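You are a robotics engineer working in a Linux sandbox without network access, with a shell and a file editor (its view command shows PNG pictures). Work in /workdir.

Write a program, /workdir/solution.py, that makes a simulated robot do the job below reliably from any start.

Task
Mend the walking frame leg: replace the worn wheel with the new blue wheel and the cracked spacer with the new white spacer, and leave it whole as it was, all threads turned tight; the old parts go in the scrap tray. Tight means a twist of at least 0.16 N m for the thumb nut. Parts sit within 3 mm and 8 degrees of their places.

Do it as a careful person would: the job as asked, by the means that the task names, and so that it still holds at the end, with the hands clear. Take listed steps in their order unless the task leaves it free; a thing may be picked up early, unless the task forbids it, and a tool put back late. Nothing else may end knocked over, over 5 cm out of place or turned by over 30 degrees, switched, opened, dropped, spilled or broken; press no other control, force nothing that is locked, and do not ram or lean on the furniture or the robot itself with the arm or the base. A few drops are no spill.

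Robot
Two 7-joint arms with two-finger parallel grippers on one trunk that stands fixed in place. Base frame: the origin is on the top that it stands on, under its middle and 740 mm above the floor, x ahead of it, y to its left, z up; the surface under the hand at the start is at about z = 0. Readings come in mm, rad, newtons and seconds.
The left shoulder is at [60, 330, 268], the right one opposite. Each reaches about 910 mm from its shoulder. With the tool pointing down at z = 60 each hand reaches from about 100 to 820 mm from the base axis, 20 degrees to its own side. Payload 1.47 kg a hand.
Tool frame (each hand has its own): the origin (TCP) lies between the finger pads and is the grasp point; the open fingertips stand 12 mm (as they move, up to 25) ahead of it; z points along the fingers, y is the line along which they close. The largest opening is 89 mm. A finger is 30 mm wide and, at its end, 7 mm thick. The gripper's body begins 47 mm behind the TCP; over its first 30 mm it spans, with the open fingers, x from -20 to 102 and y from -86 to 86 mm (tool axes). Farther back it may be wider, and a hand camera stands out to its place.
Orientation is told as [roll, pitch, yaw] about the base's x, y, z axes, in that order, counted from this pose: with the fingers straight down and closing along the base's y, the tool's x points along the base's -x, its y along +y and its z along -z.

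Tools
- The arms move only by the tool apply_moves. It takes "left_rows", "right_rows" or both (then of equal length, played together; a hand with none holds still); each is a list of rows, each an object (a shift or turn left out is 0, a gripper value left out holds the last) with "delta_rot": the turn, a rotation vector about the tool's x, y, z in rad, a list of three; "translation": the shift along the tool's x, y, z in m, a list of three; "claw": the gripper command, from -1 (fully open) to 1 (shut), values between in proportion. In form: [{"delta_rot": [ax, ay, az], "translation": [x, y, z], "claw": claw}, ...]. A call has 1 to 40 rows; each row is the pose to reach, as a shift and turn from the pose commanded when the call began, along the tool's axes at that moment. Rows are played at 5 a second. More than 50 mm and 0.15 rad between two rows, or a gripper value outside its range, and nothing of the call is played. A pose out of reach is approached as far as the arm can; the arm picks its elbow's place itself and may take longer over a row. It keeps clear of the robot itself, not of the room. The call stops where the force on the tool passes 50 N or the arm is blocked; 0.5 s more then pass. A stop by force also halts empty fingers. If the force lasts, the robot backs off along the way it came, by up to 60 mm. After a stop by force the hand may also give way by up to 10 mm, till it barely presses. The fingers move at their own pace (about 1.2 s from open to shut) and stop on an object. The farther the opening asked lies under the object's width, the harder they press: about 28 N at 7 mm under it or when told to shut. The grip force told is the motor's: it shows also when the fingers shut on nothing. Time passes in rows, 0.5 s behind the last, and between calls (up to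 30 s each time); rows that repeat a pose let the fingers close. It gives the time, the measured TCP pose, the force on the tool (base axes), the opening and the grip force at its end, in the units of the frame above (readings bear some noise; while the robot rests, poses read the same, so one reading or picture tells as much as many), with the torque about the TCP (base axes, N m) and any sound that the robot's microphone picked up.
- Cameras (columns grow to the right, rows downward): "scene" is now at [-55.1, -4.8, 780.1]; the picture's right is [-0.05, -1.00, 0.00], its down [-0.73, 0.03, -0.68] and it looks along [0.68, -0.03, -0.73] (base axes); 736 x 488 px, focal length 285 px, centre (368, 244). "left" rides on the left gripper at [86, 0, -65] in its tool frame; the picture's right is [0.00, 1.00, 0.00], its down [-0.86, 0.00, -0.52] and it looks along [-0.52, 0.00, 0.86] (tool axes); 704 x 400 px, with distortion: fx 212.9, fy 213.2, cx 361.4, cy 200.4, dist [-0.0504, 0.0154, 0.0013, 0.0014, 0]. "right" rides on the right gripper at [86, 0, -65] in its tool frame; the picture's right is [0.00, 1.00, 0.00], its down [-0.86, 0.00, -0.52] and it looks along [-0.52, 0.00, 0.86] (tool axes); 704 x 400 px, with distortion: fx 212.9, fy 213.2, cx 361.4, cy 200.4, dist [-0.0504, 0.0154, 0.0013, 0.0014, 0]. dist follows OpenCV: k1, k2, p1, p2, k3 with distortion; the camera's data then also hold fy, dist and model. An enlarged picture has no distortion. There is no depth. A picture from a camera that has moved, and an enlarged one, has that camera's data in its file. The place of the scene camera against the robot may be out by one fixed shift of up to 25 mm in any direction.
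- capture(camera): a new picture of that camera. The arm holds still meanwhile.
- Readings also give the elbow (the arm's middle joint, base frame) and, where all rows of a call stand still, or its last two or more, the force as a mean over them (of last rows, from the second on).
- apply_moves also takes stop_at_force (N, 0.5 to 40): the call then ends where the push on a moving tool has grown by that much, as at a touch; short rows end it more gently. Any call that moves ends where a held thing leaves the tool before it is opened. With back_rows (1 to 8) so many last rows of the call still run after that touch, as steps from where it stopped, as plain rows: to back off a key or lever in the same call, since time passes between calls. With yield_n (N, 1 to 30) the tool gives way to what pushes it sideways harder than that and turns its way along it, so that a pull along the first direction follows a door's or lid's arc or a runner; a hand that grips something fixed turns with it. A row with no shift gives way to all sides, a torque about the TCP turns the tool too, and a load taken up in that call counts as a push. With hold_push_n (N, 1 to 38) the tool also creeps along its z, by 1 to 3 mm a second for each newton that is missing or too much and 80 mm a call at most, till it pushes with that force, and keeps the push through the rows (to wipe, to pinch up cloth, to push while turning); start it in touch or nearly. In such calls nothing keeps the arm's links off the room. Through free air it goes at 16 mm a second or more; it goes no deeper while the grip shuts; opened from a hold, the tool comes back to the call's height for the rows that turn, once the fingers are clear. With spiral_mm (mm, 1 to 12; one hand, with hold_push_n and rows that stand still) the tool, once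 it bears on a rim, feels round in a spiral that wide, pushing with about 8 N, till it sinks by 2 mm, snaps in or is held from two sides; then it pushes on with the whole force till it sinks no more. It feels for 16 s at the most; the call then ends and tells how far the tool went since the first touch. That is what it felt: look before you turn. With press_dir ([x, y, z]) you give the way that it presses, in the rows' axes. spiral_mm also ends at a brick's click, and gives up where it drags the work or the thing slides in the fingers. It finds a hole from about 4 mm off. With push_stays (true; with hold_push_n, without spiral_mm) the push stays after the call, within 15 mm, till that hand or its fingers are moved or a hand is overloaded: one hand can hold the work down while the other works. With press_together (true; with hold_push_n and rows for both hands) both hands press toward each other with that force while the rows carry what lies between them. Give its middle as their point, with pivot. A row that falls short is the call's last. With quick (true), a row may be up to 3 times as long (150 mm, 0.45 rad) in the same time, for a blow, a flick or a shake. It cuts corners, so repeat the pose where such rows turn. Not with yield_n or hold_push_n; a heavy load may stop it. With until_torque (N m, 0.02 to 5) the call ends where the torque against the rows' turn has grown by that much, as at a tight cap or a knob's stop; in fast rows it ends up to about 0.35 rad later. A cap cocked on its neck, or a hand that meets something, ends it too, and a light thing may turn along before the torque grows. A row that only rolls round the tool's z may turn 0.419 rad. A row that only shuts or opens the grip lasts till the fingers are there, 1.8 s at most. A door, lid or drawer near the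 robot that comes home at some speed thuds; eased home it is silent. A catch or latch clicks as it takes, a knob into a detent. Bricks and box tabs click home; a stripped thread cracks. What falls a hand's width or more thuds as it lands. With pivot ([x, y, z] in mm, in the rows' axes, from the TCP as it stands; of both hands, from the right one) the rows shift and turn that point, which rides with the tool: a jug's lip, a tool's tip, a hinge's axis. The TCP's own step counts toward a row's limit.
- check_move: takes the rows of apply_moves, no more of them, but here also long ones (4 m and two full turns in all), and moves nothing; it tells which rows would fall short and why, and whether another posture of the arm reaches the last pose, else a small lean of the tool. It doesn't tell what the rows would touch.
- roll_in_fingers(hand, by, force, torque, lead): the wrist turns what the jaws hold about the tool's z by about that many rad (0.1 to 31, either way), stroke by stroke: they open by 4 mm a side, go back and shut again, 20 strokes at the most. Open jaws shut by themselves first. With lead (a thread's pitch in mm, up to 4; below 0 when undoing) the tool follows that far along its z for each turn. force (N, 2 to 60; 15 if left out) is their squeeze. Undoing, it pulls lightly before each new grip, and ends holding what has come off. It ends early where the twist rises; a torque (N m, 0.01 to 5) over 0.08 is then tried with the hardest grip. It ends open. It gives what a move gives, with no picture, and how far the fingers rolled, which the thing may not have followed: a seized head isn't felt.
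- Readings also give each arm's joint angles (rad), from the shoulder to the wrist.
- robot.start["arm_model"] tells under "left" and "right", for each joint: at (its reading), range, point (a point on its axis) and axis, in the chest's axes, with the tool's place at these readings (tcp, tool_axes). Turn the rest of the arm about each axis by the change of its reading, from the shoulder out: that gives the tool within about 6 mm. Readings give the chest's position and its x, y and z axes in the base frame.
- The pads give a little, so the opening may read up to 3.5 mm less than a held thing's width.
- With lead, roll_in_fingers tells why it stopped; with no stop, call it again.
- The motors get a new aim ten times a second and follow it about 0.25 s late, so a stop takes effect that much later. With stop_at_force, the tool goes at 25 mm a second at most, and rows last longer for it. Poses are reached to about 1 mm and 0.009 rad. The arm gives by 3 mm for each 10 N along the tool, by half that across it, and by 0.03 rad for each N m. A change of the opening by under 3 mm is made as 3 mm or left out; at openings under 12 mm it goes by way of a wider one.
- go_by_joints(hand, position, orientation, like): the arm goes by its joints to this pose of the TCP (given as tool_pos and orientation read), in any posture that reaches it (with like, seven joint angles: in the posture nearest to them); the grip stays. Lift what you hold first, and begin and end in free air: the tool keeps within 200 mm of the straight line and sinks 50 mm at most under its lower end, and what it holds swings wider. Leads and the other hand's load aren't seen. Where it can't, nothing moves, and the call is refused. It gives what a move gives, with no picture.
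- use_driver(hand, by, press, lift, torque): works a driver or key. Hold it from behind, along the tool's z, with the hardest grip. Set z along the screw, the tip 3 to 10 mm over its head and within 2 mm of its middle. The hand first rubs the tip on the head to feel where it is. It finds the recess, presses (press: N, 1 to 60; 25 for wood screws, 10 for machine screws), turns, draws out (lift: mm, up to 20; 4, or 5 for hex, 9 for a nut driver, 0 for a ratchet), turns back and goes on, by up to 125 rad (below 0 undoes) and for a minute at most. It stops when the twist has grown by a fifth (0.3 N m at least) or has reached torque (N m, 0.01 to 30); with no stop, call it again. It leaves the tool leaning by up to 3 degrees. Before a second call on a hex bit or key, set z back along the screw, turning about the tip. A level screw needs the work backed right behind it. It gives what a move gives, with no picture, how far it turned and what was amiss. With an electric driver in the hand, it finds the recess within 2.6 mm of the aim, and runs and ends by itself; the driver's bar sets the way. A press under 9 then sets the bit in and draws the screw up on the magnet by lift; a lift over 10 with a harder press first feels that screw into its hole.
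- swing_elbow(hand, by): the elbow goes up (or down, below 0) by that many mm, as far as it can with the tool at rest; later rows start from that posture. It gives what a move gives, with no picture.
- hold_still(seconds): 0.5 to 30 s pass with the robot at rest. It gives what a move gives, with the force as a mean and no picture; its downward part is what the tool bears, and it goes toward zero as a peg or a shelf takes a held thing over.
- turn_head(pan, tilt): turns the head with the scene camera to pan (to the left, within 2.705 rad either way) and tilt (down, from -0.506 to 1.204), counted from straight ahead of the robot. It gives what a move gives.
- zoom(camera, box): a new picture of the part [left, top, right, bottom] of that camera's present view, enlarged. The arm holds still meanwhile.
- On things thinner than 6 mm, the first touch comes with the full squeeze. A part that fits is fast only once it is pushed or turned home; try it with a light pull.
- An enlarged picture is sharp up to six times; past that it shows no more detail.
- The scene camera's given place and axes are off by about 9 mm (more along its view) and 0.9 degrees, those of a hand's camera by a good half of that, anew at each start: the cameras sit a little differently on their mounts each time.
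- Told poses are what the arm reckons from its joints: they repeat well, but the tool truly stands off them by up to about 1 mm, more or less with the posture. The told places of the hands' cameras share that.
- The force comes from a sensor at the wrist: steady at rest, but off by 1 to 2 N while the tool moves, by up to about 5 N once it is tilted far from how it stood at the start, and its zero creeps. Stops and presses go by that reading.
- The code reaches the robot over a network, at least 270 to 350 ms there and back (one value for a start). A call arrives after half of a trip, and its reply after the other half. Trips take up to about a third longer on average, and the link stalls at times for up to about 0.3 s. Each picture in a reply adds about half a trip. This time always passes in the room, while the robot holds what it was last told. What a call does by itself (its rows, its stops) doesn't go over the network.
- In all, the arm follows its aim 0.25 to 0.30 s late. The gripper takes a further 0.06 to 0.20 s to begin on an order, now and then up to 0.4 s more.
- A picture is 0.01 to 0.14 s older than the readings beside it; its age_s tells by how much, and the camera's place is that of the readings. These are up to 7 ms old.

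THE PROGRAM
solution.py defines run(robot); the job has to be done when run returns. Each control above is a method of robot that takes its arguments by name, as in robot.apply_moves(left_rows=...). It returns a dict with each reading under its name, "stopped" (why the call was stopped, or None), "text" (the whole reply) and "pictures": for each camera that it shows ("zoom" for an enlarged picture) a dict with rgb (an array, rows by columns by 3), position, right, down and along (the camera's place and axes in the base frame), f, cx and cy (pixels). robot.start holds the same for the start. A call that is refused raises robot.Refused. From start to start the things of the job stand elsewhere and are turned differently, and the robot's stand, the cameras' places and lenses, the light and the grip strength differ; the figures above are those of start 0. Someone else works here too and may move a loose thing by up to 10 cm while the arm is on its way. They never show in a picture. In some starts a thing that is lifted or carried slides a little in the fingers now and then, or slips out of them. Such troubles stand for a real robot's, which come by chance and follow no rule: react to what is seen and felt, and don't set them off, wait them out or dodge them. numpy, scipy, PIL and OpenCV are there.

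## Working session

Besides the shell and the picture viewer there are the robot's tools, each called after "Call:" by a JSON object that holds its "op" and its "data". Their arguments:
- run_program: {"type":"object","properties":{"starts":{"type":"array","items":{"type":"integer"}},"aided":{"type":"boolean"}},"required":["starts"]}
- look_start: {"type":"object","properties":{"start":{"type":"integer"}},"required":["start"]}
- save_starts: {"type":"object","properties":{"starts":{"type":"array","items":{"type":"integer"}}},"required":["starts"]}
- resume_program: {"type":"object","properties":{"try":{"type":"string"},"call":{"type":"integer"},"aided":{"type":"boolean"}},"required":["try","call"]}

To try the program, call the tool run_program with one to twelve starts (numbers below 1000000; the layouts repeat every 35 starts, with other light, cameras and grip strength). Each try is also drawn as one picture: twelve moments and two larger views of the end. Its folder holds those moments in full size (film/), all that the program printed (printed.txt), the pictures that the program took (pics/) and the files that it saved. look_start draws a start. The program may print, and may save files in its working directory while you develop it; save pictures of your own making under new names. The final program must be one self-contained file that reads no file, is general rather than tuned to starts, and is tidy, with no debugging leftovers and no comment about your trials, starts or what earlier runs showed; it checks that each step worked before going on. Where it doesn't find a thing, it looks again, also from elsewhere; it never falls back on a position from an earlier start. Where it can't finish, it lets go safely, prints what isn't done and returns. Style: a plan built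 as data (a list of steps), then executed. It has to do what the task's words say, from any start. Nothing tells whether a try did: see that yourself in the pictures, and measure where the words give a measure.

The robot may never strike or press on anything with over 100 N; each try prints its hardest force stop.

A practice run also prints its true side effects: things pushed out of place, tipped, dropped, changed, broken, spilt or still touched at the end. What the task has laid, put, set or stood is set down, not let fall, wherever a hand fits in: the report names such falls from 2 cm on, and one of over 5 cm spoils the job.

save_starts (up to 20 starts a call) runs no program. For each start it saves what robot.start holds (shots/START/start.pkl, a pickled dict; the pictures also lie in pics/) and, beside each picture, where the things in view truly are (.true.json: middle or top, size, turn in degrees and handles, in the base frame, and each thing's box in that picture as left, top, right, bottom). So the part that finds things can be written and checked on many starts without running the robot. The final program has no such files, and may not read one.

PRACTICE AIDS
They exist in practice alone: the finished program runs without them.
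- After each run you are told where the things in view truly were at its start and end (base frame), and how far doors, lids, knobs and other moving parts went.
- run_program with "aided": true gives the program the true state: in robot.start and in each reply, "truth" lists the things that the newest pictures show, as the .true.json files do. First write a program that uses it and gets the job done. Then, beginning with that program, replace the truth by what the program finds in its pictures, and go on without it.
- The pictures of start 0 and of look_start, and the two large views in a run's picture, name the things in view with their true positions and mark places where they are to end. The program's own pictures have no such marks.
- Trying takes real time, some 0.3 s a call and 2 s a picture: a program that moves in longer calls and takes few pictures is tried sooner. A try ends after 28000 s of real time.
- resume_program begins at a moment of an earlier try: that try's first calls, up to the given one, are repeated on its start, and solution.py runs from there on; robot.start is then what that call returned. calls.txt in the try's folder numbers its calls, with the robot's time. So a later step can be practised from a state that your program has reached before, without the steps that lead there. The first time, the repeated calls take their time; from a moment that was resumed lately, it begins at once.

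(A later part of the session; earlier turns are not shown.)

View /workdir/m.png

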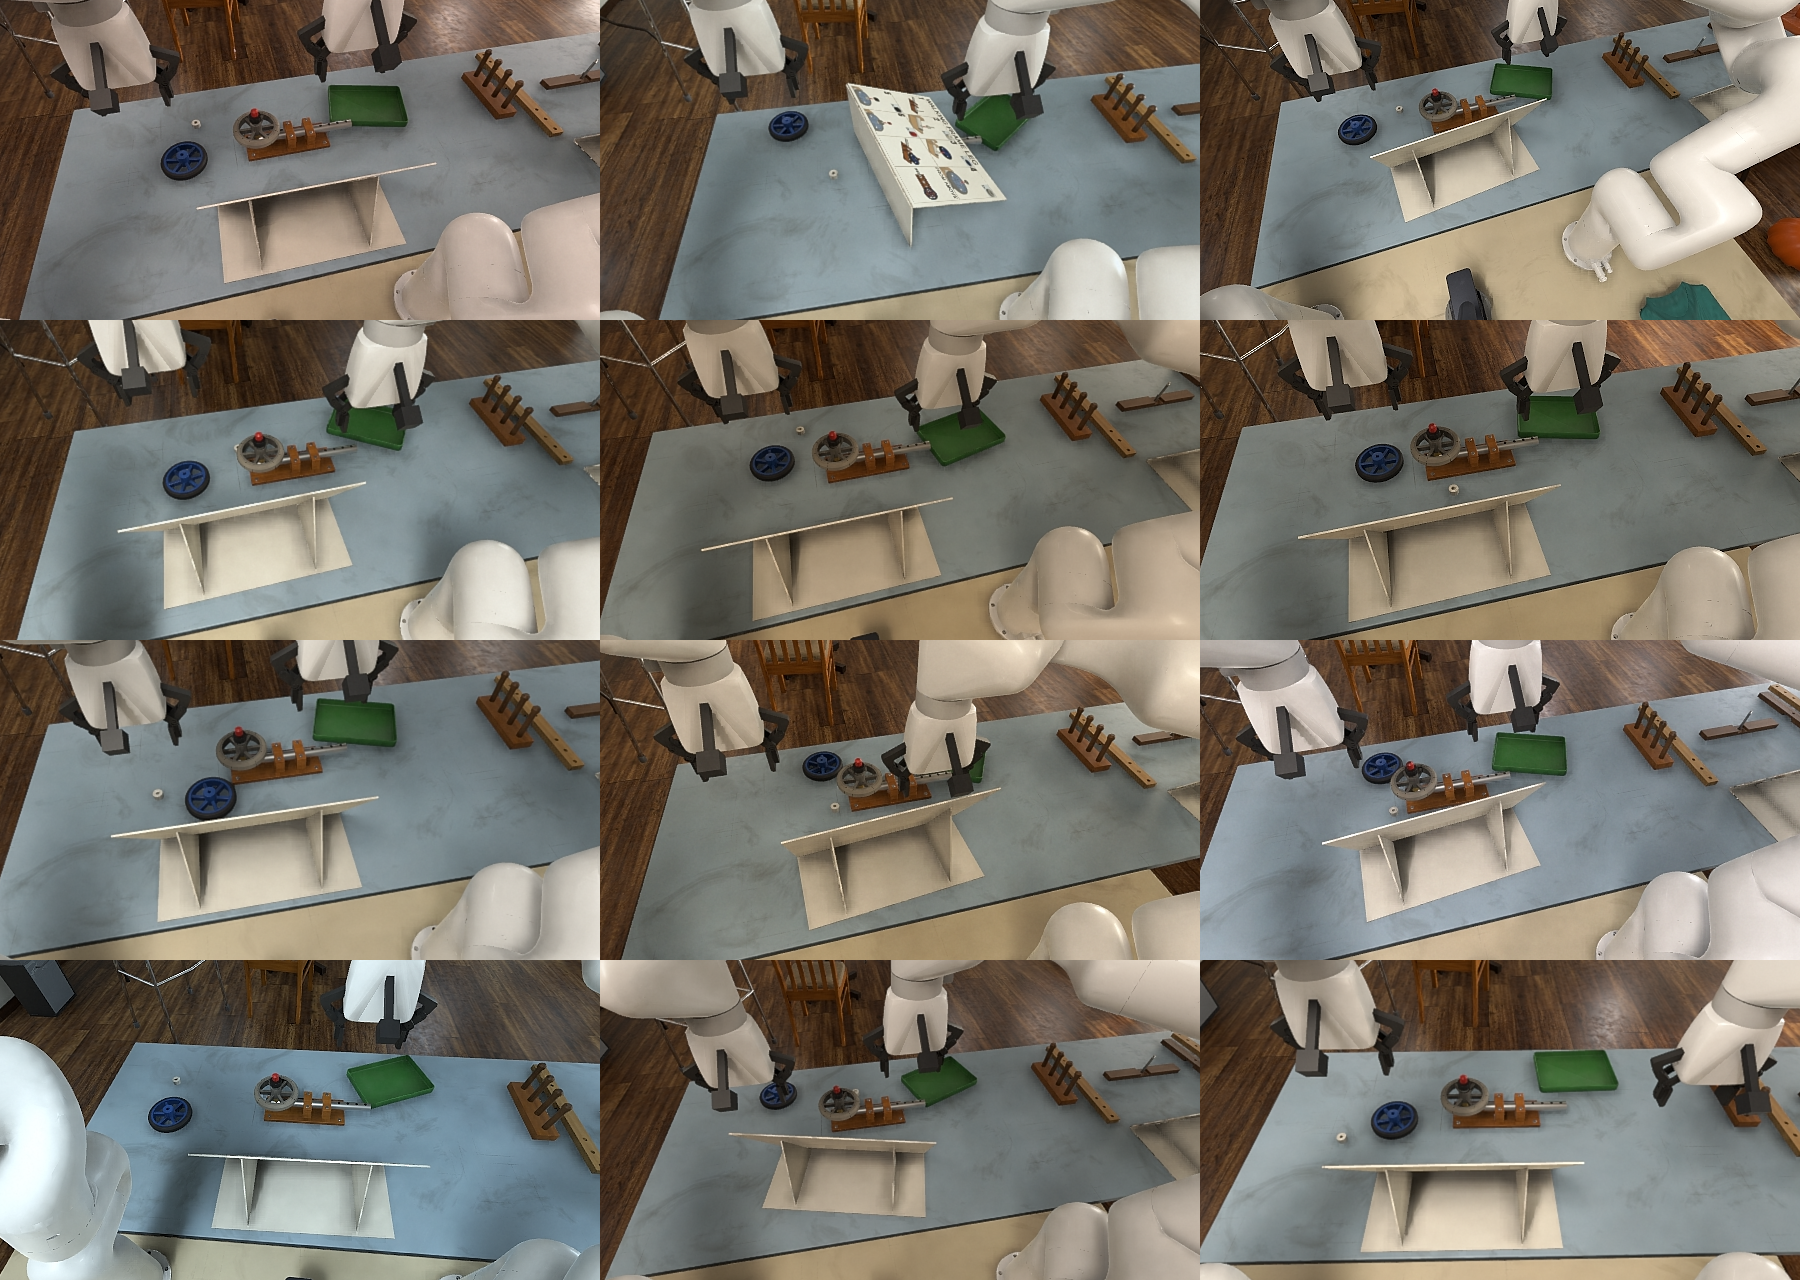

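View /workdir/m2.png

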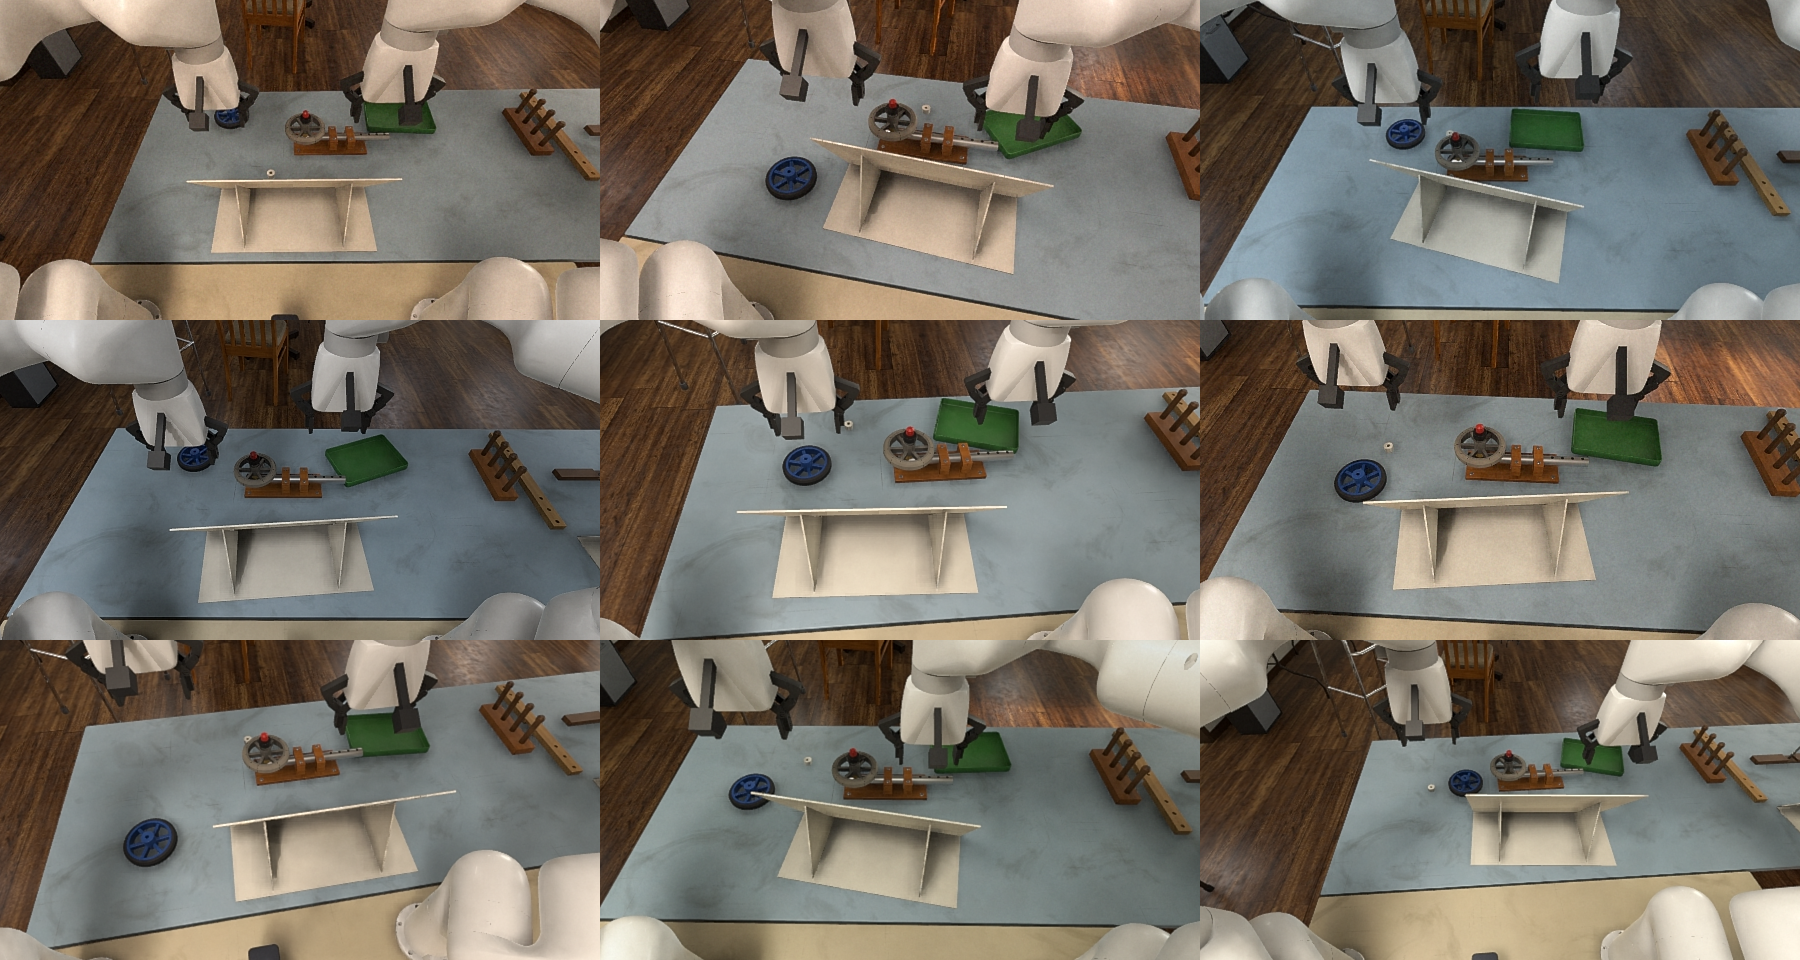

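View /workdir/m3.png

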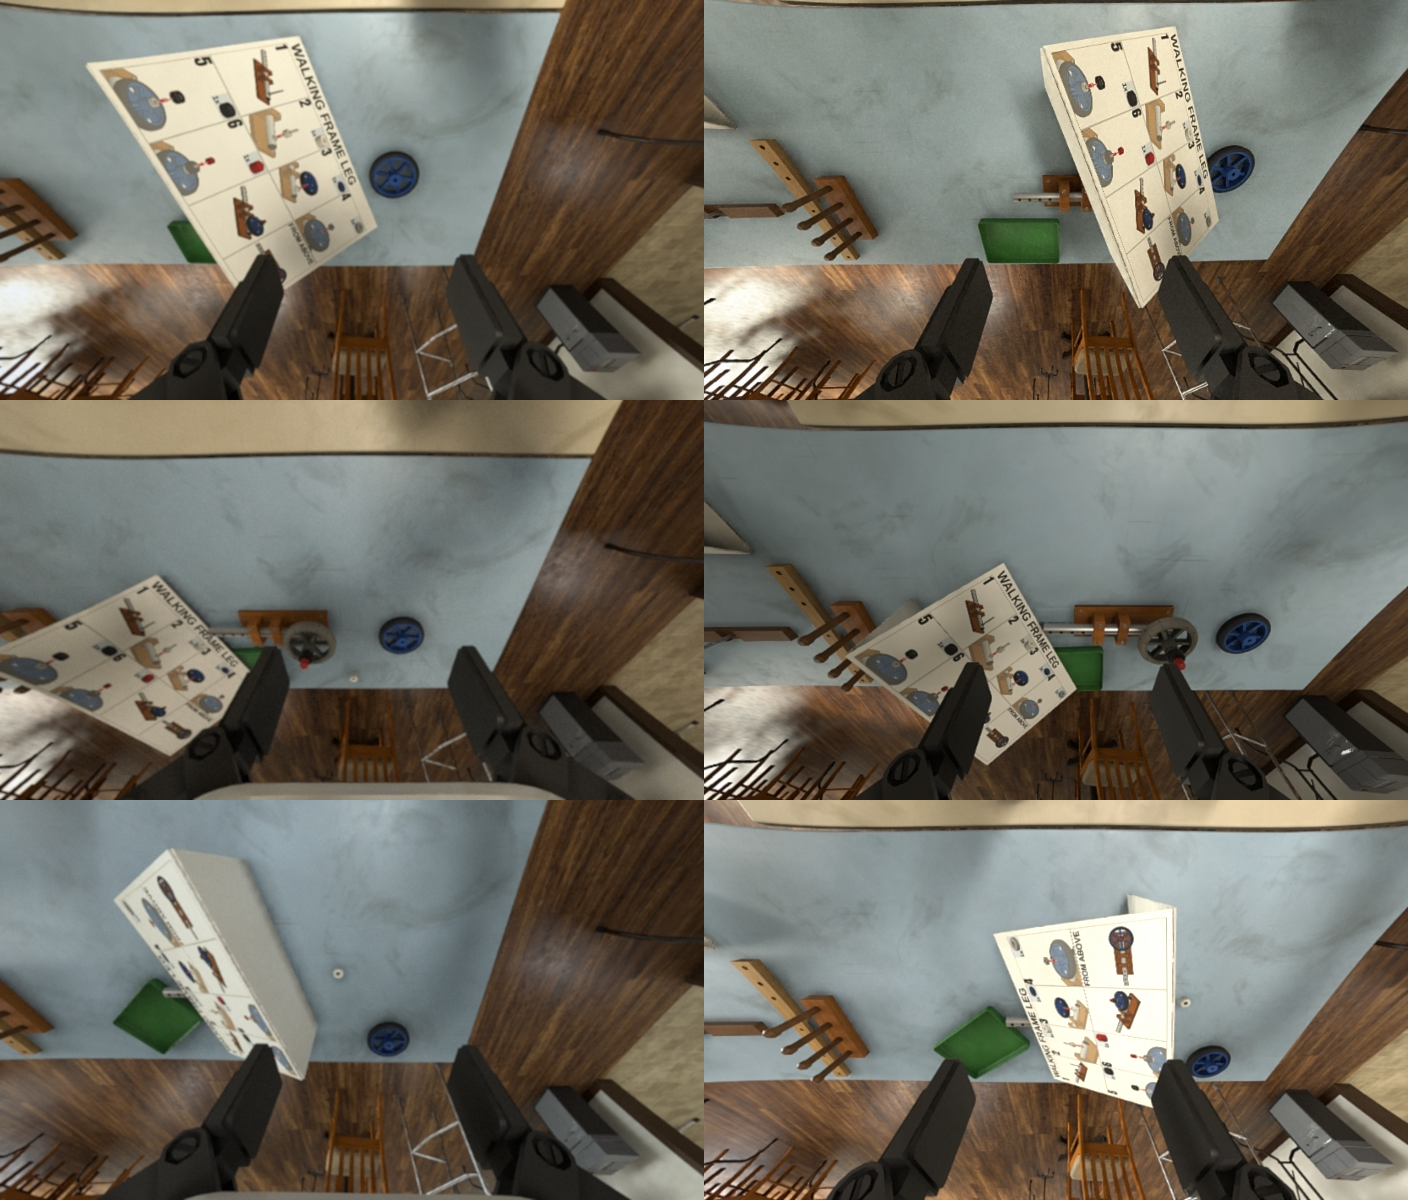

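```bash
cd /workdir; cat > solution.py <<'E'
import numpy as np
from PIL import Image
def run(robot):
    r=robot.zoom(camera='left',box=[80,30,400,300])
    print(r.keys()); print(r['text'])
    p=r['pictures']['zoom']; print({k:v for k,v in p.items() if k!='rgb'}, p['rgb'].shape)
    r=robot.zoom(camera='scene',box=[290,140,480,380])
    p=r['pictures']['zoom']; print({k:v for k,v in p.items() if k!='rgb'}, p['rgb'].shape)
    r=robot.apply_moves(left_rows=[{'translation':[0,0,-0.01]}])
    print(r.keys(), r.get('pictures',{}).keys()); print(r['text'])
    r=robot.check_move(left_rows=[{'translation':[-0.6,0,0.3]}])
    print(r)
    r=robot.check_move(left_rows=[{'translation':[-0.2,0,0.3]}])
    print(r)
    print([m for m in dir(robot) if not m.startswith('_')])
E
```

```text
(no output)
```

Call:
{"op": "run_program", "data": {"starts": [6], "aided": true}}

```text
start 6: the program ran to its end; ended at 3 s after 5 calls; force stops 0; side effects: none; picture: runs/004_start6/film.png
truly, at the start (base frame, mm): blue wheel middle [482.0, 254.0, 19.0], turned 139.0 degrees; scrap tray top [708.0, -286.0, 4.0], turned 89.0 degrees; leaflet middle [414.0, 13.0, 123.0], turned 22.0 degrees
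truly, at the end (base frame, mm): blue wheel middle [482.0, 254.0, 19.0], turned 139.0 degrees; scrap tray top [708.0, -286.0, 4.0], turned 89.0 degrees; leaflet middle [414.0, 13.0, 123.0], turned 22.0 degrees
 211.5, 'age_s': 0.046} (488, 736, 3)
dict_keys(['stopped', 'text', 'time', 'left_tool_pos', 'left_orientation', 'left_ft_force', 'left_moment', 'left_finger_gap', 'left_grip_force', 'left_joint angles', 'left_elbow', 'right_tool_pos', 'right_orientation', 'right_ft_force', 'right_moment', 'right_finger_gap', 'right_grip_force', 'right_joint angles', 'right_elbow', "left joints allow a turn about the tool's z of", 'chest position', 'chest axes', 'head pan, tilt', 'truth', 'pictures']) dict_keys([])
time: 2.0
left_tool_pos: [349.7, 177.5, 445.1]
left_orientation: [0.0, 0.002, 0.002]
left_ft_force: [0.1, -0.1, -0.4]
left_moment: [0.03, 0.02, 0.0]
left_finger_gap: 88.8
left_grip_force: 0.1
left_joint angles: [1.126, -0.483, -0.422, 1.815, -0.194, 1.772, -2.431]
left_elbow: [39.2, 424.0, 550.0]
right_tool_pos: [362.4, -148.6, 436.1]
right_orientation: [0.0, 0.0, 0.0]
right_ft_force: [0.1, 0.0, 0.1]
right_moment: [0.0, 0.01, 0.0]
right_finger_gap: 88.8
right_grip_force: 0.0
right_joint angles: [1.038, -0.387, -0.36, 1.791, -0.134, 1.716, -2.457]
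right_elbow: [42.8, -396.1, 558.0]
left joints allow a turn about the tool's z of: [1.745, -5.934]
chest position: [-0.1, -0.1, 268.0]
chest axes: [[1.0, 0.0, 0.0], [0.0, 1.0, 0.0], [0.0, 0.0, 1.0]]
head pan, tilt: [0.042, 0.887]
{'stopped': None, 'text': 'left hand would fall short: row 1 (row 1: the arm is stretched; short by 253.0 mm and 0.0 rad; no clear posture reaches the last pose from here)', 'left hand would fall short': 'row 1 (row 1: the arm is stretched; short by 253.0 mm and 0.0 rad; no clear posture reaches the last pose from here)', 'truth': [{'name': 'blue wheel', 'centre': [482.0, 254.0, 19.0], 'size': [125.0, 125.0, 38.0], 'yaw': 139.0, 'tilt': 0, 'foot_top_z': [0.0, 38.0]}, {'name': 'scrap tray', 'top': [708.0, -286.0, 4.0], 'size': [224.0, 154.0], 'yaw': 89.0}, {'name': 'leaflet', 'centre': [414.0, 13.0, 123.0], 'size': [420.0, 193.0, 265.0], 'yaw': 22.0, 'tilt': 99, 'foot_top_z': [-39.0, 284.0]}], 'pictures': {}}
{'stopped': None, 'text': 'every row is in reach', 'every row is in reach': '', 'truth': [{'name': 'blue wheel', 'centre': [482.0, 254.0, 19.0], 'size': [125.0, 125.0, 38.0], 'yaw': 139.0, 'tilt': 0, 'foot_top_z': [0.0, 38.0]}, {'name': 'scrap tray', 'top': [708.0, -286.0, 4.0], 'size': [224.0, 154.0], 'yaw': 89.0}, {'name': 'leaflet', 'centre': [414.0, 13.0, 123.0], 'size': [420.0, 193.0, 265.0], 'yaw': 22.0, 'tilt': 99, 'foot_top_z': [-39.0, 284.0]}], 'pictures': {}}
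['Refused', 'start']
```

```bash
cd /workdir; ls -R runs/004_start6 | head -40; cat runs/004_start6/printed.txt | head -40; cat runs/004_start6/calls.txt
```

```text
runs/004_start6:
calls.txt
film
film.png
pics
printed.txt
solution.py

runs/004_start6/film:
00_0s.png
01_0s.png
02_0s.png
03_0s.png
04_0s.png
05_0s.png
06_3s.png
07_3s.png
08_3s.png
09_3s.png
10_3s.png
11_3s.png

runs/004_start6/pics:
000_left.json
000_left.png
000_right.json
000_right.png
000_scene.json
000_scene.png
001_zoom.json
001_zoom.png
002_zoom.json
002_zoom.png
dict_keys(['stopped', 'text', '1.41 times; it has an f, cx and cy of its own', 'truth', 'pictures'])
1.41 times; it has an f, cx and cy of its own
{'position': array([264.2, 177.2, 500.3]), 'right': array([-2.8e-03,  1.0e+00, -2.0e-04]), 'down': array([0.8574, 0.0025, 0.5146]), 'along': array([ 0.5146,  0.0013, -0.8574]), 'f': 301.1, 'cx': 529.3, 'cy': 251.0, 'age_s': 0.031} (397, 704, 3)
{'position': array([-60. ,   4.2, 773.6]), 'right': array([ 0.0414, -0.9991,  0.    ]), 'down': array([-0.7748, -0.0321, -0.6314]), 'along': array([ 0.6308,  0.0261, -0.7755]), 'f': 677.3, 'cx': 333.4, 'cy': 211.5, 'age_s': 0.046} (488, 736, 3)
dict_keys(['stopped', 'text', 'time', 'left_tool_pos', 'left_orientation', 'left_ft_force', 'left_moment', 'left_finger_gap', 'left_grip_force', 'left_joint angles', 'left_elbow', 'right_tool_pos', 'right_orientation', 'right_ft_force', 'right_moment', 'right_finger_gap', 'right_grip_force', 'right_joint angles', 'right_elbow', "left joints allow a turn about the tool's z of", 'chest position', 'chest axes', 'head pan, tilt', 'truth', 'pictures']) dict_keys([])
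time: 2.0
left_tool_pos: [349.7, 177.5, 445.1]
left_orientation: [0.0, 0.002, 0.002]
left_ft_force: [0.1, -0.1, -0.4]
left_moment: [0.03, 0.02, 0.0]
left_finger_gap: 88.8
left_grip_force: 0.1
left_joint angles: [1.126, -0.483, -0.422, 1.815, -0.194, 1.772, -2.431]
left_elbow: [39.2, 424.0, 550.0]
right_tool_pos: [362.4, -148.6, 436.1]
right_orientation: [0.0, 0.0, 0.0]
right_ft_force: [0.1, 0.0, 0.1]
right_moment: [0.0, 0.01, 0.0]
right_finger_gap: 88.8
right_grip_force: 0.0
right_joint angles: [1.038, -0.387, -0.36, 1.791, -0.134, 1.716, -2.457]
right_elbow: [42.8, -396.1, 558.0]
left joints allow a turn about the tool's z of: [1.745, -5.934]
chest position: [-0.1, -0.1, 268.0]
chest axes: [[1.0, 0.0, 0.0], [0.0, 1.0, 0.0], [0.0, 0.0, 1.0]]
head pan, tilt: [0.042, 0.887]
{'stopped': None, 'text': 'left hand would fall short: row 1 (row 1: the arm is stretched; short by 253.0 mm and 0.0 rad; no clear posture reaches the last pose from here)', 'left hand would fall short': 'row 1 (row 1: the arm is stretched; short by 253.0 mm and 0.0 rad; no clear posture reaches the last pose from here)', 'truth': [{'name': 'blue wheel', 'centre': [482.0, 254.0, 19.0], 'size': [125.0, 125.0, 38.0], 'yaw': 139.0, 'tilt': 0, 'foot_top_z': [0.0, 38.0]}, {'name': 'scrap tray', 'top': [708.0, -286.0, 4.0], 'size': [224.0, 154.0], 'yaw': 89.0}, {'name': 'leaflet', 'centre': [414.0, 13.0, 123.0], 'size': [420.0, 193.0, 265.0], 'yaw': 22.0, 'tilt': 99, 'foot_top_z': [-39.0, 284.0]}], 'pictures': {}}
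{'stopped': None, 'text': 'every row is in reach', 'every row is in reach': '', 'truth': [{'name': 'blue wheel', 'centre': [482.0, 254.0, 19.0], 'size': [125.0, 125.0, 38.0], 'yaw': 139.0, 'tilt': 0, 'foot_top_z': [0.0, 38.0]}, {'name': 'scrap tray', 'top': [708.0, -286.0, 4.0], 'size': [224.0, 154.0], 'yaw': 89.0}, {'name': 'leaflet', 'centre': [414.0, 13.0, 123.0], 'size': [420.0, 193.0, 265.0], 'yaw': 22.0, 'tilt': 99, 'foot_top_z': [-39.0, 284.0]}], 'pictures': {}}
['Refused', 'start']
1 0.2 s zoom
2 0.7 s zoom
3 2.0 s apply_moves
4 2.4 s check_move
5 2.8 s check_move
```

View /workdir/runs/004_start6/pics/002_zoom.png

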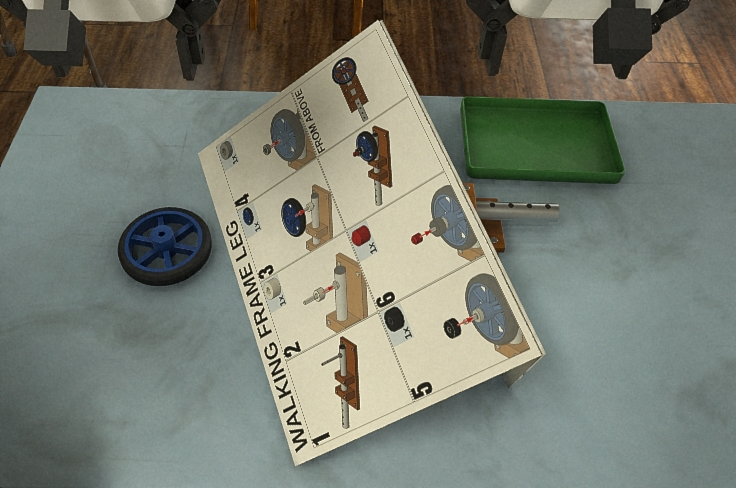

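View /workdir/runs/004_start6/film.png

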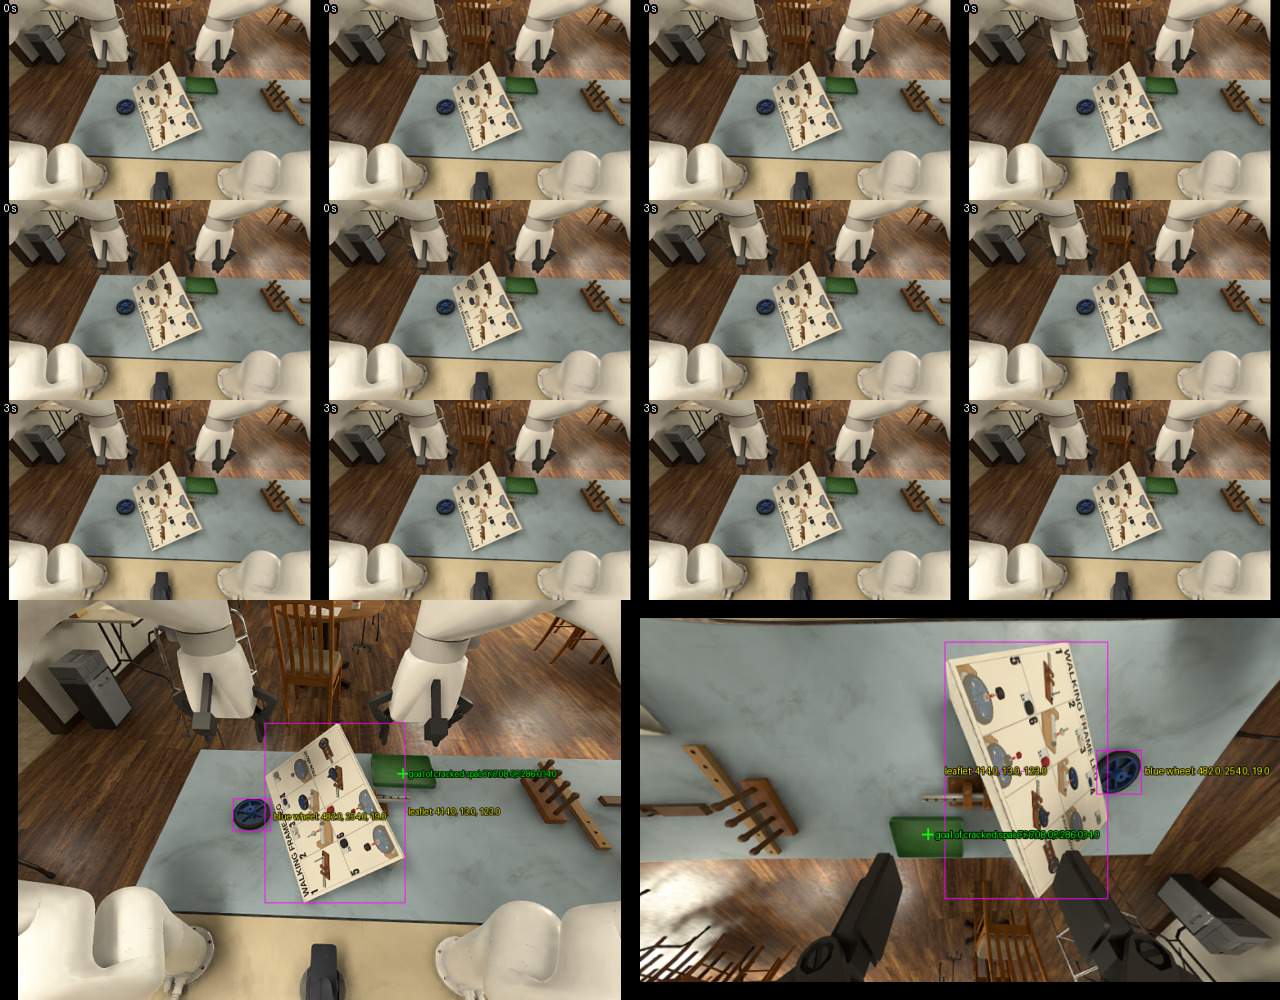

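```bash
cd /workdir; mkdir -p dev; cat > dev/lib.py <<'E'
import numpy as np, cv2
from scipy.spatial.transform import Rotation as Rot
R0=np.diag([-1.,1.,-1.])
def rot(yaw=0,pitch=0,roll=0): return Rot.from_euler('xyz',[roll,pitch,yaw]).as_matrix()@R0
class A:
    def __init__(s,robot,side):
        s.r=robot; s.side=side
    def st(s): return s.r._last
    @property
    def p(s): return np.array(s.st()[s.side+'_tool_pos'],float)
    @property
    def R(s): return Rot.from_euler('xyz',s.st()[s.side+'_orientation']).as_matrix()@R0
    @property
    def F(s): return np.array(s.st()[s.side+'_ft_force'],float)
    @property
    def M(s): return np.array(s.st()[s.side+'_moment'],float)
    @property
    def gap(s): return s.st()[s.side+'_finger_gap']
    def show(s,t=''):
        st=s.st(); k=s.side
        print(t,'t',st['time'],st[k+'_tool_pos'],st[k+'_orientation'],'F',st[k+'_ft_force'],'M',st[k+'_moment'],'gap',st[k+'_finger_gap'],st[k+'_grip_force'],'q',st[k+'_joint angles'],st['stopped'],extra(st))
    def call(s,name,**kw):
        r=getattr(s.r.robot,name)(**kw); s.r._last=r; return r
    def rows(s,rows,**kw): return s.call('apply_moves',**{s.side+'_rows':rows},**kw)
    def move(s,p=None,R=None,step=40,gap=None,hold=0,**kw):
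        p=s.p if p is None else np.array(p,float); R=s.R if R is None else R
        d=s.R.T@(p-s.p); w=Rot.from_matrix(s.R.T@R).as_rotvec()
        n=int(max(1,np.ceil(np.linalg.norm(d)/step),np.ceil(np.linalg.norm(w)/0.13)))
        n=min(n,40-hold)
        rows=[{'translation':list(d*(i+1)/n/1000),'delta_rot':list(w*(i+1)/n)} for i in range(n)]
        rows+= [dict(rows[-1]) for _ in range(hold)]
        if gap is not None:
            for r in rows: r['claw']=claw(gap)
        return s.rows(rows,**kw)
    def grip(s,gap,n=1): return s.rows([{'claw':claw(gap)}]*n)
def claw(gap): return float(np.clip(1-2*gap/89.,-1,1))
KNOWN=('time','left_','right_','chest','head pan','left joints allow','right joints allow')
def extra(st): return [l for l in st['text'].split('\n') if not l.startswith(KNOWN)]
class W:
    def __init__(s,robot): s.robot=robot; s._last=robot.start
def project(pic,P):
    d=np.asarray(P,float)-pic['position']; x=d@pic['right']/(d@pic['along']); y=d@pic['down']/(d@pic['along'])
    k1,k2,p1,p2,k3=pic.get('dist',[0]*5); r2=x*x+y*y; k=1+k1*r2+k2*r2*r2
    xd=x*k+2*p1*x*y+p2*(r2+2*x*x); yd=y*k+p1*(r2+2*y*y)+2*p2*x*y
    return np.stack([pic['f']*xd+pic['cx'],pic.get('fy',pic['f'])*yd+pic['cy']],-1)
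def zoom_at(a,P,half):
    st=a.r.robot.start['pictures'][a.side]
    R=a.R; pic=dict(st); pic['position']=a.p+R@[86,0,-65]; pic['right']=R@[0,1,0]; pic['down']=R@[-.8565,0,-.5162]; pic['along']=R@[-.5162,0,.8565]
    u,v=project(pic,P); hw=half*704/400
    return a.r.robot.zoom(camera=a.side,box=[int(max(0,u-hw)),int(max(0,v-half)),int(min(704,u+hw)),int(min(400,v+half))])['pictures']['zoom']
def truth(st): return {t['name']:t for t in st.get('truth',[])}
E
cat > dev/e1.py <<'E'
def run(robot):
    w=W(robot); L=A(w,'left'); Rr=A(w,'right')
    T=truth(robot.start)
    if 'worn wheel' not in T:
        for b in ([330,170,450,250],[320,230,440,310],[340,290,460,370]):
            robot.zoom(camera='scene',box=b)
        return
    c=np.array(T['worn wheel']['centre']); c[2]=0
    b=np.array(T['blue wheel']['centre']); s=np.array(T['white spacer']['centre'])
    L.move([c[0],c[1]+50,350],rot(0)); L.show()
    L.move(c+[0,0,200],rot(0)); L.show()
    robot.capture(camera='left')
    zoom_at(L,c+[0,0,110],80)
    zoom_at(L,c+[0,0,130],35)
    L.move(c+[0,0,200],rot(-np.pi/2)); L.show()
    L.move(c+[0,60,175],rot(-np.pi/2)); L.show()
    robot.capture(camera='left')
    zoom_at(L,c+[0,0,110],80)
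    zoom_at(L,c+[0,0,130],35)
    L.move(c+[0,120,130],rot(-np.pi/2,-0.5)); L.show()
    robot.capture(camera='left')
    zoom_at(L,c+[0,0,90],70)
    L.move(b+[0,0,200],rot(-np.pi/2)); L.show()
    L.move(b+[0,0,80],rot(-np.pi/2)); L.show()
    zoom_at(L,b,110)
    L.move(b+[0,-86,100],rot(-np.pi/2)); L.show()
    zoom_at(L,b,100)
    L.move(s+[0,0,120],rot(-np.pi/2)); L.show()
    L.move(s+[0,0,50],rot(-np.pi/2)); L.show()
    zoom_at(L,s,35)
E
cat dev/lib.py dev/e1.py > solution.py
```

```text
(no output)
```

Call:
{"op": "run_program", "data": {"starts": [6,1], "aided": true}}

```text
start 6: the program ran to its end; ended at 2 s after 3 calls; force stops 0; side effects: none; picture: runs/005_start6/film.png
truly, at the start (base frame, mm): blue wheel middle [482.0, 254.0, 19.0], turned 139.0 degrees; scrap tray top [708.0, -286.0, 4.0], turned 89.0 degrees; leaflet middle [414.0, 13.0, 123.0], turned 22.0 degrees
truly, at the end (base frame, mm): blue wheel middle [482.0, 254.0, 19.0], turned 139.0 degrees; scrap tray top [708.0, -286.0, 4.0], turned 89.0 degrees; leaflet middle [414.0, 13.0, 123.0], turned 22.0 degrees

start 1: the program ran to its end; ended at 20 s after 21 calls; force stops 0; side effects: none; picture: runs/005_start1/film.png
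truly, at the start (base frame, mm): white spacer middle [748.0, 102.0, 8.0], turned 166.0 degrees; blue wheel middle [640.0, 58.0, 19.0], turned -175.0 degrees; thumb nut middle [640.0, -110.0, 124.0], turned 90.0 degrees; end cap middle [640.0, -110.0, 144.0], turned 90.0 degrees; worn wheel middle [640.0, -110.0, 87.0], turned 90.0 degrees; cracked spacer middle [640.0, -110.0, 60.0], turned 90.0 degrees; scrap tray top [757.0, -442.0, 4.0], turned 94.0 degrees; leaflet middle [382.0, -53.0, 133.0], turned 91.0 degrees
truly, at the end (base frame, mm): white spacer middle [748.0, 102.0, 8.0], turned 166.0 degrees; blue wheel middle [640.0, 58.0, 19.0], turned -175.0 degrees; steel collar middle [640.0, -110.0, 111.0], turned 90.0 degrees; thumb nut middle [640.0, -110.0, 124.0], turned 90.0 degrees; end cap middle [640.0, -110.0, 144.0], turned 90.0 degrees; worn wheel middle [640.0, -110.0, 87.0], turned 90.0 degrees; cracked spacer middle [640.0, -110.0, 60.0], turned 90.0 degrees; scrap tray top [757.0, -442.0, 4.0], turned 94.0 degrees; leaflet middle [382.0, -53.0, 133.0], turned 91.0 degrees
0.6, -54.9, 300.0] [0.0, -0.007, -0.244] F [0.1, 0.0, 0.2] M [-0.01, 0.01, 0.0] gap 89.0 0.1 q [0.637, 0.955, -0.08, 0.393, 0.065, 1.789, -2.782] None ['left hand out of reach, approached as far as the arm can: row 3 (row 3: the arm is stretched; short by 11.0 mm and 0.122 rad)']
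 t 9.0 [619.1, -51.8, 243.2] [-0.002, -0.007, -0.84] F [-0.1, 0.0, -0.3] M [0.0, 0.0, 0.0] gap 89.0 0.0 q [0.216, 1.22, 1.635, 0.667, -1.396, 1.874, -3.06] None ['left hand out of reach, approached as far as the arm can: row 6 (row 6: joint 7 at its end (1 is at the shoulder); short by 12.0 mm and 0.122 rad)']
 t 12.1 [621.1, -43.1, 227.1] [-0.025, -0.08, -0.942] F [0.0, -0.1, 0.2] M [0.0, 0.01, -0.01] gap 89.0 0.0 q [0.028, 1.377, 1.901, 0.965, -1.576, 1.869, -3.058] None ['left hand out of reach, approached as far as the arm can: row 2 (row 2: joint 7 at its end (1 is at the shoulder); short by 17.0 mm and 0.122 rad)']
 t 14.2 [621.2, -43.4, 226.8] [-0.025, -0.079, -0.942] F [0.1, 0.1, 0.0] M [-0.02, 0.02, 0.0] gap 89.0 0.0 q [0.03, 1.375, 1.899, 0.962, -1.576, 1.869, -3.058] None ['left hand out of reach, approached as far as the arm can: row 1 (row 1: joint 7 at its end (1 is at the shoulder); short by 21.0 mm and 0.122 rad)']
 t 15.3 [621.2, -42.1, 225.6] [-0.025, -0.079, -0.951] F [-0.1, 0.1, 0.0] M [-0.03, -0.02, 0.0] gap 89.0 0.1 q [0.023, 1.377, 1.899, 0.972, -1.573, 1.868, -3.065] None ['left hand out of reach, approached as far as the arm can: row 1 (row 1: joint 7 at its end (1 is at the shoulder); short by 31.0 mm and 0.122 rad)']
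 t 16.9 [621.1, -42.2, 225.4] [-0.025, -0.079, -0.951] F [-0.1, 0.2, -0.1] M [-0.04, -0.02, 0.0] gap 89.0 0.0 q [0.023, 1.379, 1.897, 0.97, -1.573, 1.868, -3.065] None ['left hand out of reach, approached as far as the arm can: row 1 (row 1: joint 7 at its end (1 is at the shoulder); short by 22.0 mm and 0.122 rad)']
 t 18.6 [621.1, -42.2, 225.4] [-0.025, -0.079, -0.951] F [-0.1, 0.2, -0.1] M [-0.03, -0.02, 0.0] gap 89.0 0.0 q [0.023, 1.379, 1.897, 0.97, -1.573, 1.868, -3.065] None ['left hand out of reach, approached as far as the arm can: row 1 (row 1: joint 7 at its end (1 is at the shoulder); short by 36.0 mm and 0.105 rad)']
 t 19.7 [621.7, -40.3, 223.7] [-0.025, -0.08, -0.951] F [0.0, 0.3, 0.1] M [-0.04, 0.0, -0.01] gap 89.0 0.0 q [0.019, 1.401, 1.934, 0.986, -1.609, 1.883, -3.063] None ['left hand out of reach, approached as far as the arm can: row 1 (row 1: joint 7 at its end (1 is at the shoulder); short by 34.0 mm and 0.087 rad)']
```

```bash
cd /workdir; cat runs/005_start1/printed.txt | cut -c1-330|head -4; ls runs/005_start1/pics runs/005_start6/pics; python3 -c "
from PIL import Image
import numpy as np,glob
ims=[np.rot90(np.array(Image.open(f).convert('RGB').resize((736,488))),-1) for f in sorted(glob.glob('runs/005_start6/pics/*zoom.png'))]
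Image.fromarray(np.hstack(ims)).save('m.png')"
```

```text
 t 2.3 [580.9, -25.2, 358.1] [0.0, -0.002, 0.0] F [-0.3, 0.0, 0.3] M [0.0, -0.03, 0.0] gap 89.0 0.1 q [0.63, 0.822, -0.119, 0.449, 0.091, 1.873, -2.566] None ['left hand out of reach, approached as far as the arm can: row 7 (row 7: the arm is stretched; short by 31.0 mm and 0.0 rad)']
 t 3.6 [593.8, -46.4, 318.0] [0.002, -0.002, 0.0] F [-0.2, 0.0, 0.2] M [0.0, -0.03, 0.0] gap 89.0 0.1 q [0.639, 0.925, -0.112, 0.391, 0.089, 1.827, -2.546] None ['left hand out of reach, approached as far as the arm can: row 2 (row 2: the arm is stretched; short by 28.0 mm and 0.0 rad)']
 t 6.7 [600.6, -54.9, 300.0] [0.0, -0.007, -0.244] F [0.1, 0.0, 0.2] M [-0.01, 0.01, 0.0] gap 89.0 0.1 q [0.637, 0.955, -0.08, 0.393, 0.065, 1.789, -2.782] None ['left hand out of reach, approached as far as the arm can: row 3 (row 3: the arm is stretched; short by 11.0 mm and 0.122 rad)']
 t 9.0 [619.1, -51.8, 243.2] [-0.002, -0.007, -0.84] F [-0.1, 0.0, -0.3] M [0.0, 0.0, 0.0] gap 89.0 0.0 q [0.216, 1.22, 1.635, 0.667, -1.396, 1.874, -3.06] None ['left hand out of reach, approached as far as the arm can: row 6 (row 6: joint 7 at its end (1 is at the shoulder); short by 12.0 mm and 0.122 rad)']
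runs/005_start1/pics:
000_left.json
000_left.png
000_right.json
000_right.png
000_scene.json
000_scene.png
003_left.json
003_left.png
004_zoom.json
004_zoom.png
005_zoom.json
005_zoom.png
009_left.json
009_left.png
010_zoom.json
010_zoom.png
011_zoom.json
011_zoom.png
014_left.json
014_left.png
015_zoom.json
015_zoom.png
018_zoom.json
018_zoom.png
021_zoom.json
021_zoom.png
024_zoom.json
024_zoom.png

runs/005_start6/pics:
000_left.json
000_left.png
000_right.json
000_right.png
000_scene.json
000_scene.png
001_zoom.json
001_zoom.png
002_zoom.json
002_zoom.png
003_zoom.json
003_zoom.png
```

View /workdir/m.png

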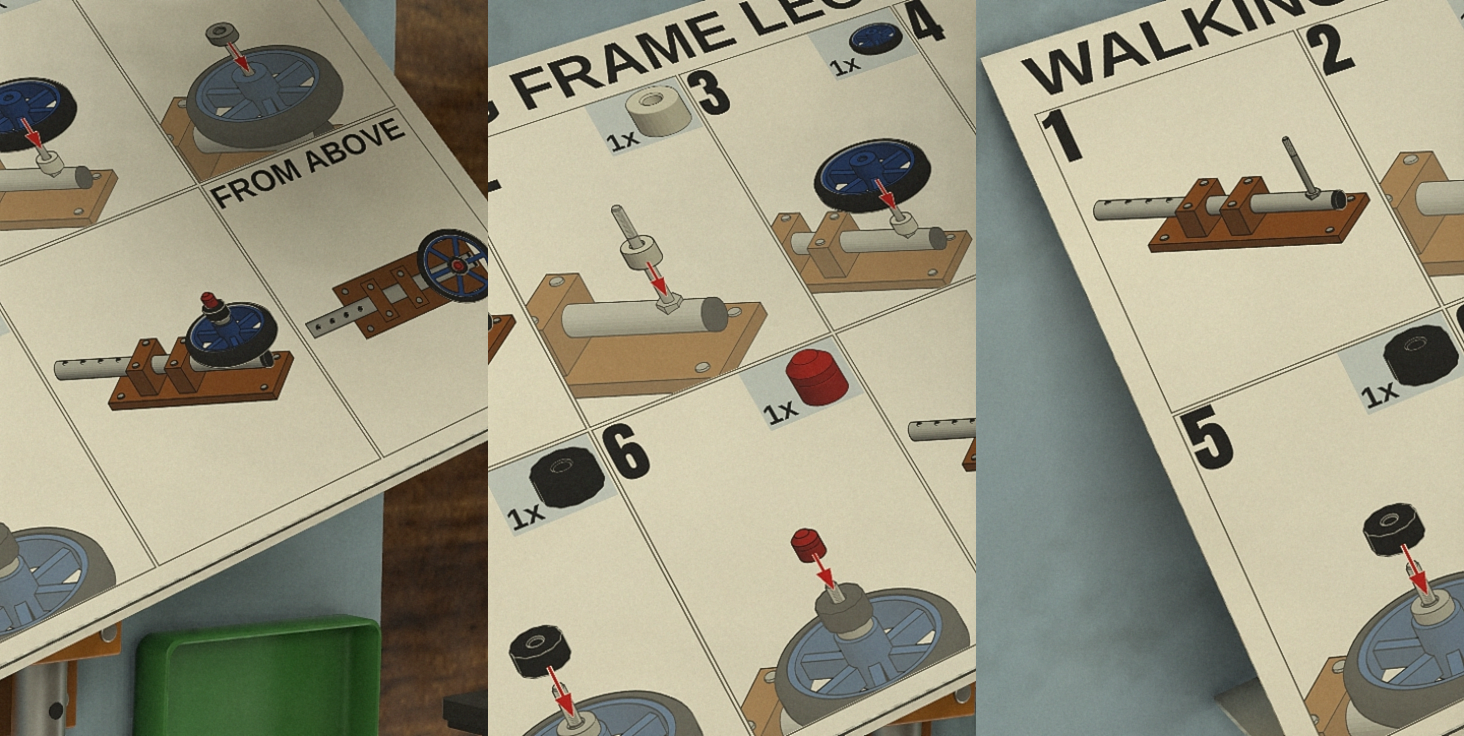

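```bash
cd /workdir; cat > mont.py <<'E'
import sys,numpy as np
from PIL import Image, ImageDraw
def mont(files,out='m.png',cols=2,w=704,h=400):
    ims=[]
    for f in files:
        im=Image.open(f).convert('RGB'); s=min(w/im.width,h/im.height); im=im.resize((int(im.width*s),int(im.height*s)),Image.LANCZOS)
        c=Image.new('RGB',(w,h)); c.paste(im,(0,0)); ImageDraw.Draw(c).text((3,3),'/'.join(f.split('/')[-3::2]),fill=(255,255,0)); ims.append(np.array(c))
    while len(ims)%cols: ims.append(np.zeros((h,w,3),np.uint8))
    Image.fromarray(np.vstack([np.hstack(ims[i:i+cols]) for i in range(0,len(ims),cols)])).save(out)
if __name__=='__main__':
    cols=int(sys.argv[1]); w=704 if cols<=2 else 1800//cols
    mont(sys.argv[2:],cols=cols,w=w,h=int(w*400/704))
E
python3 mont.py 2 runs/005_start1/pics/0{03,04,05,09,10,11}*.png
```

```text
(no output)
```

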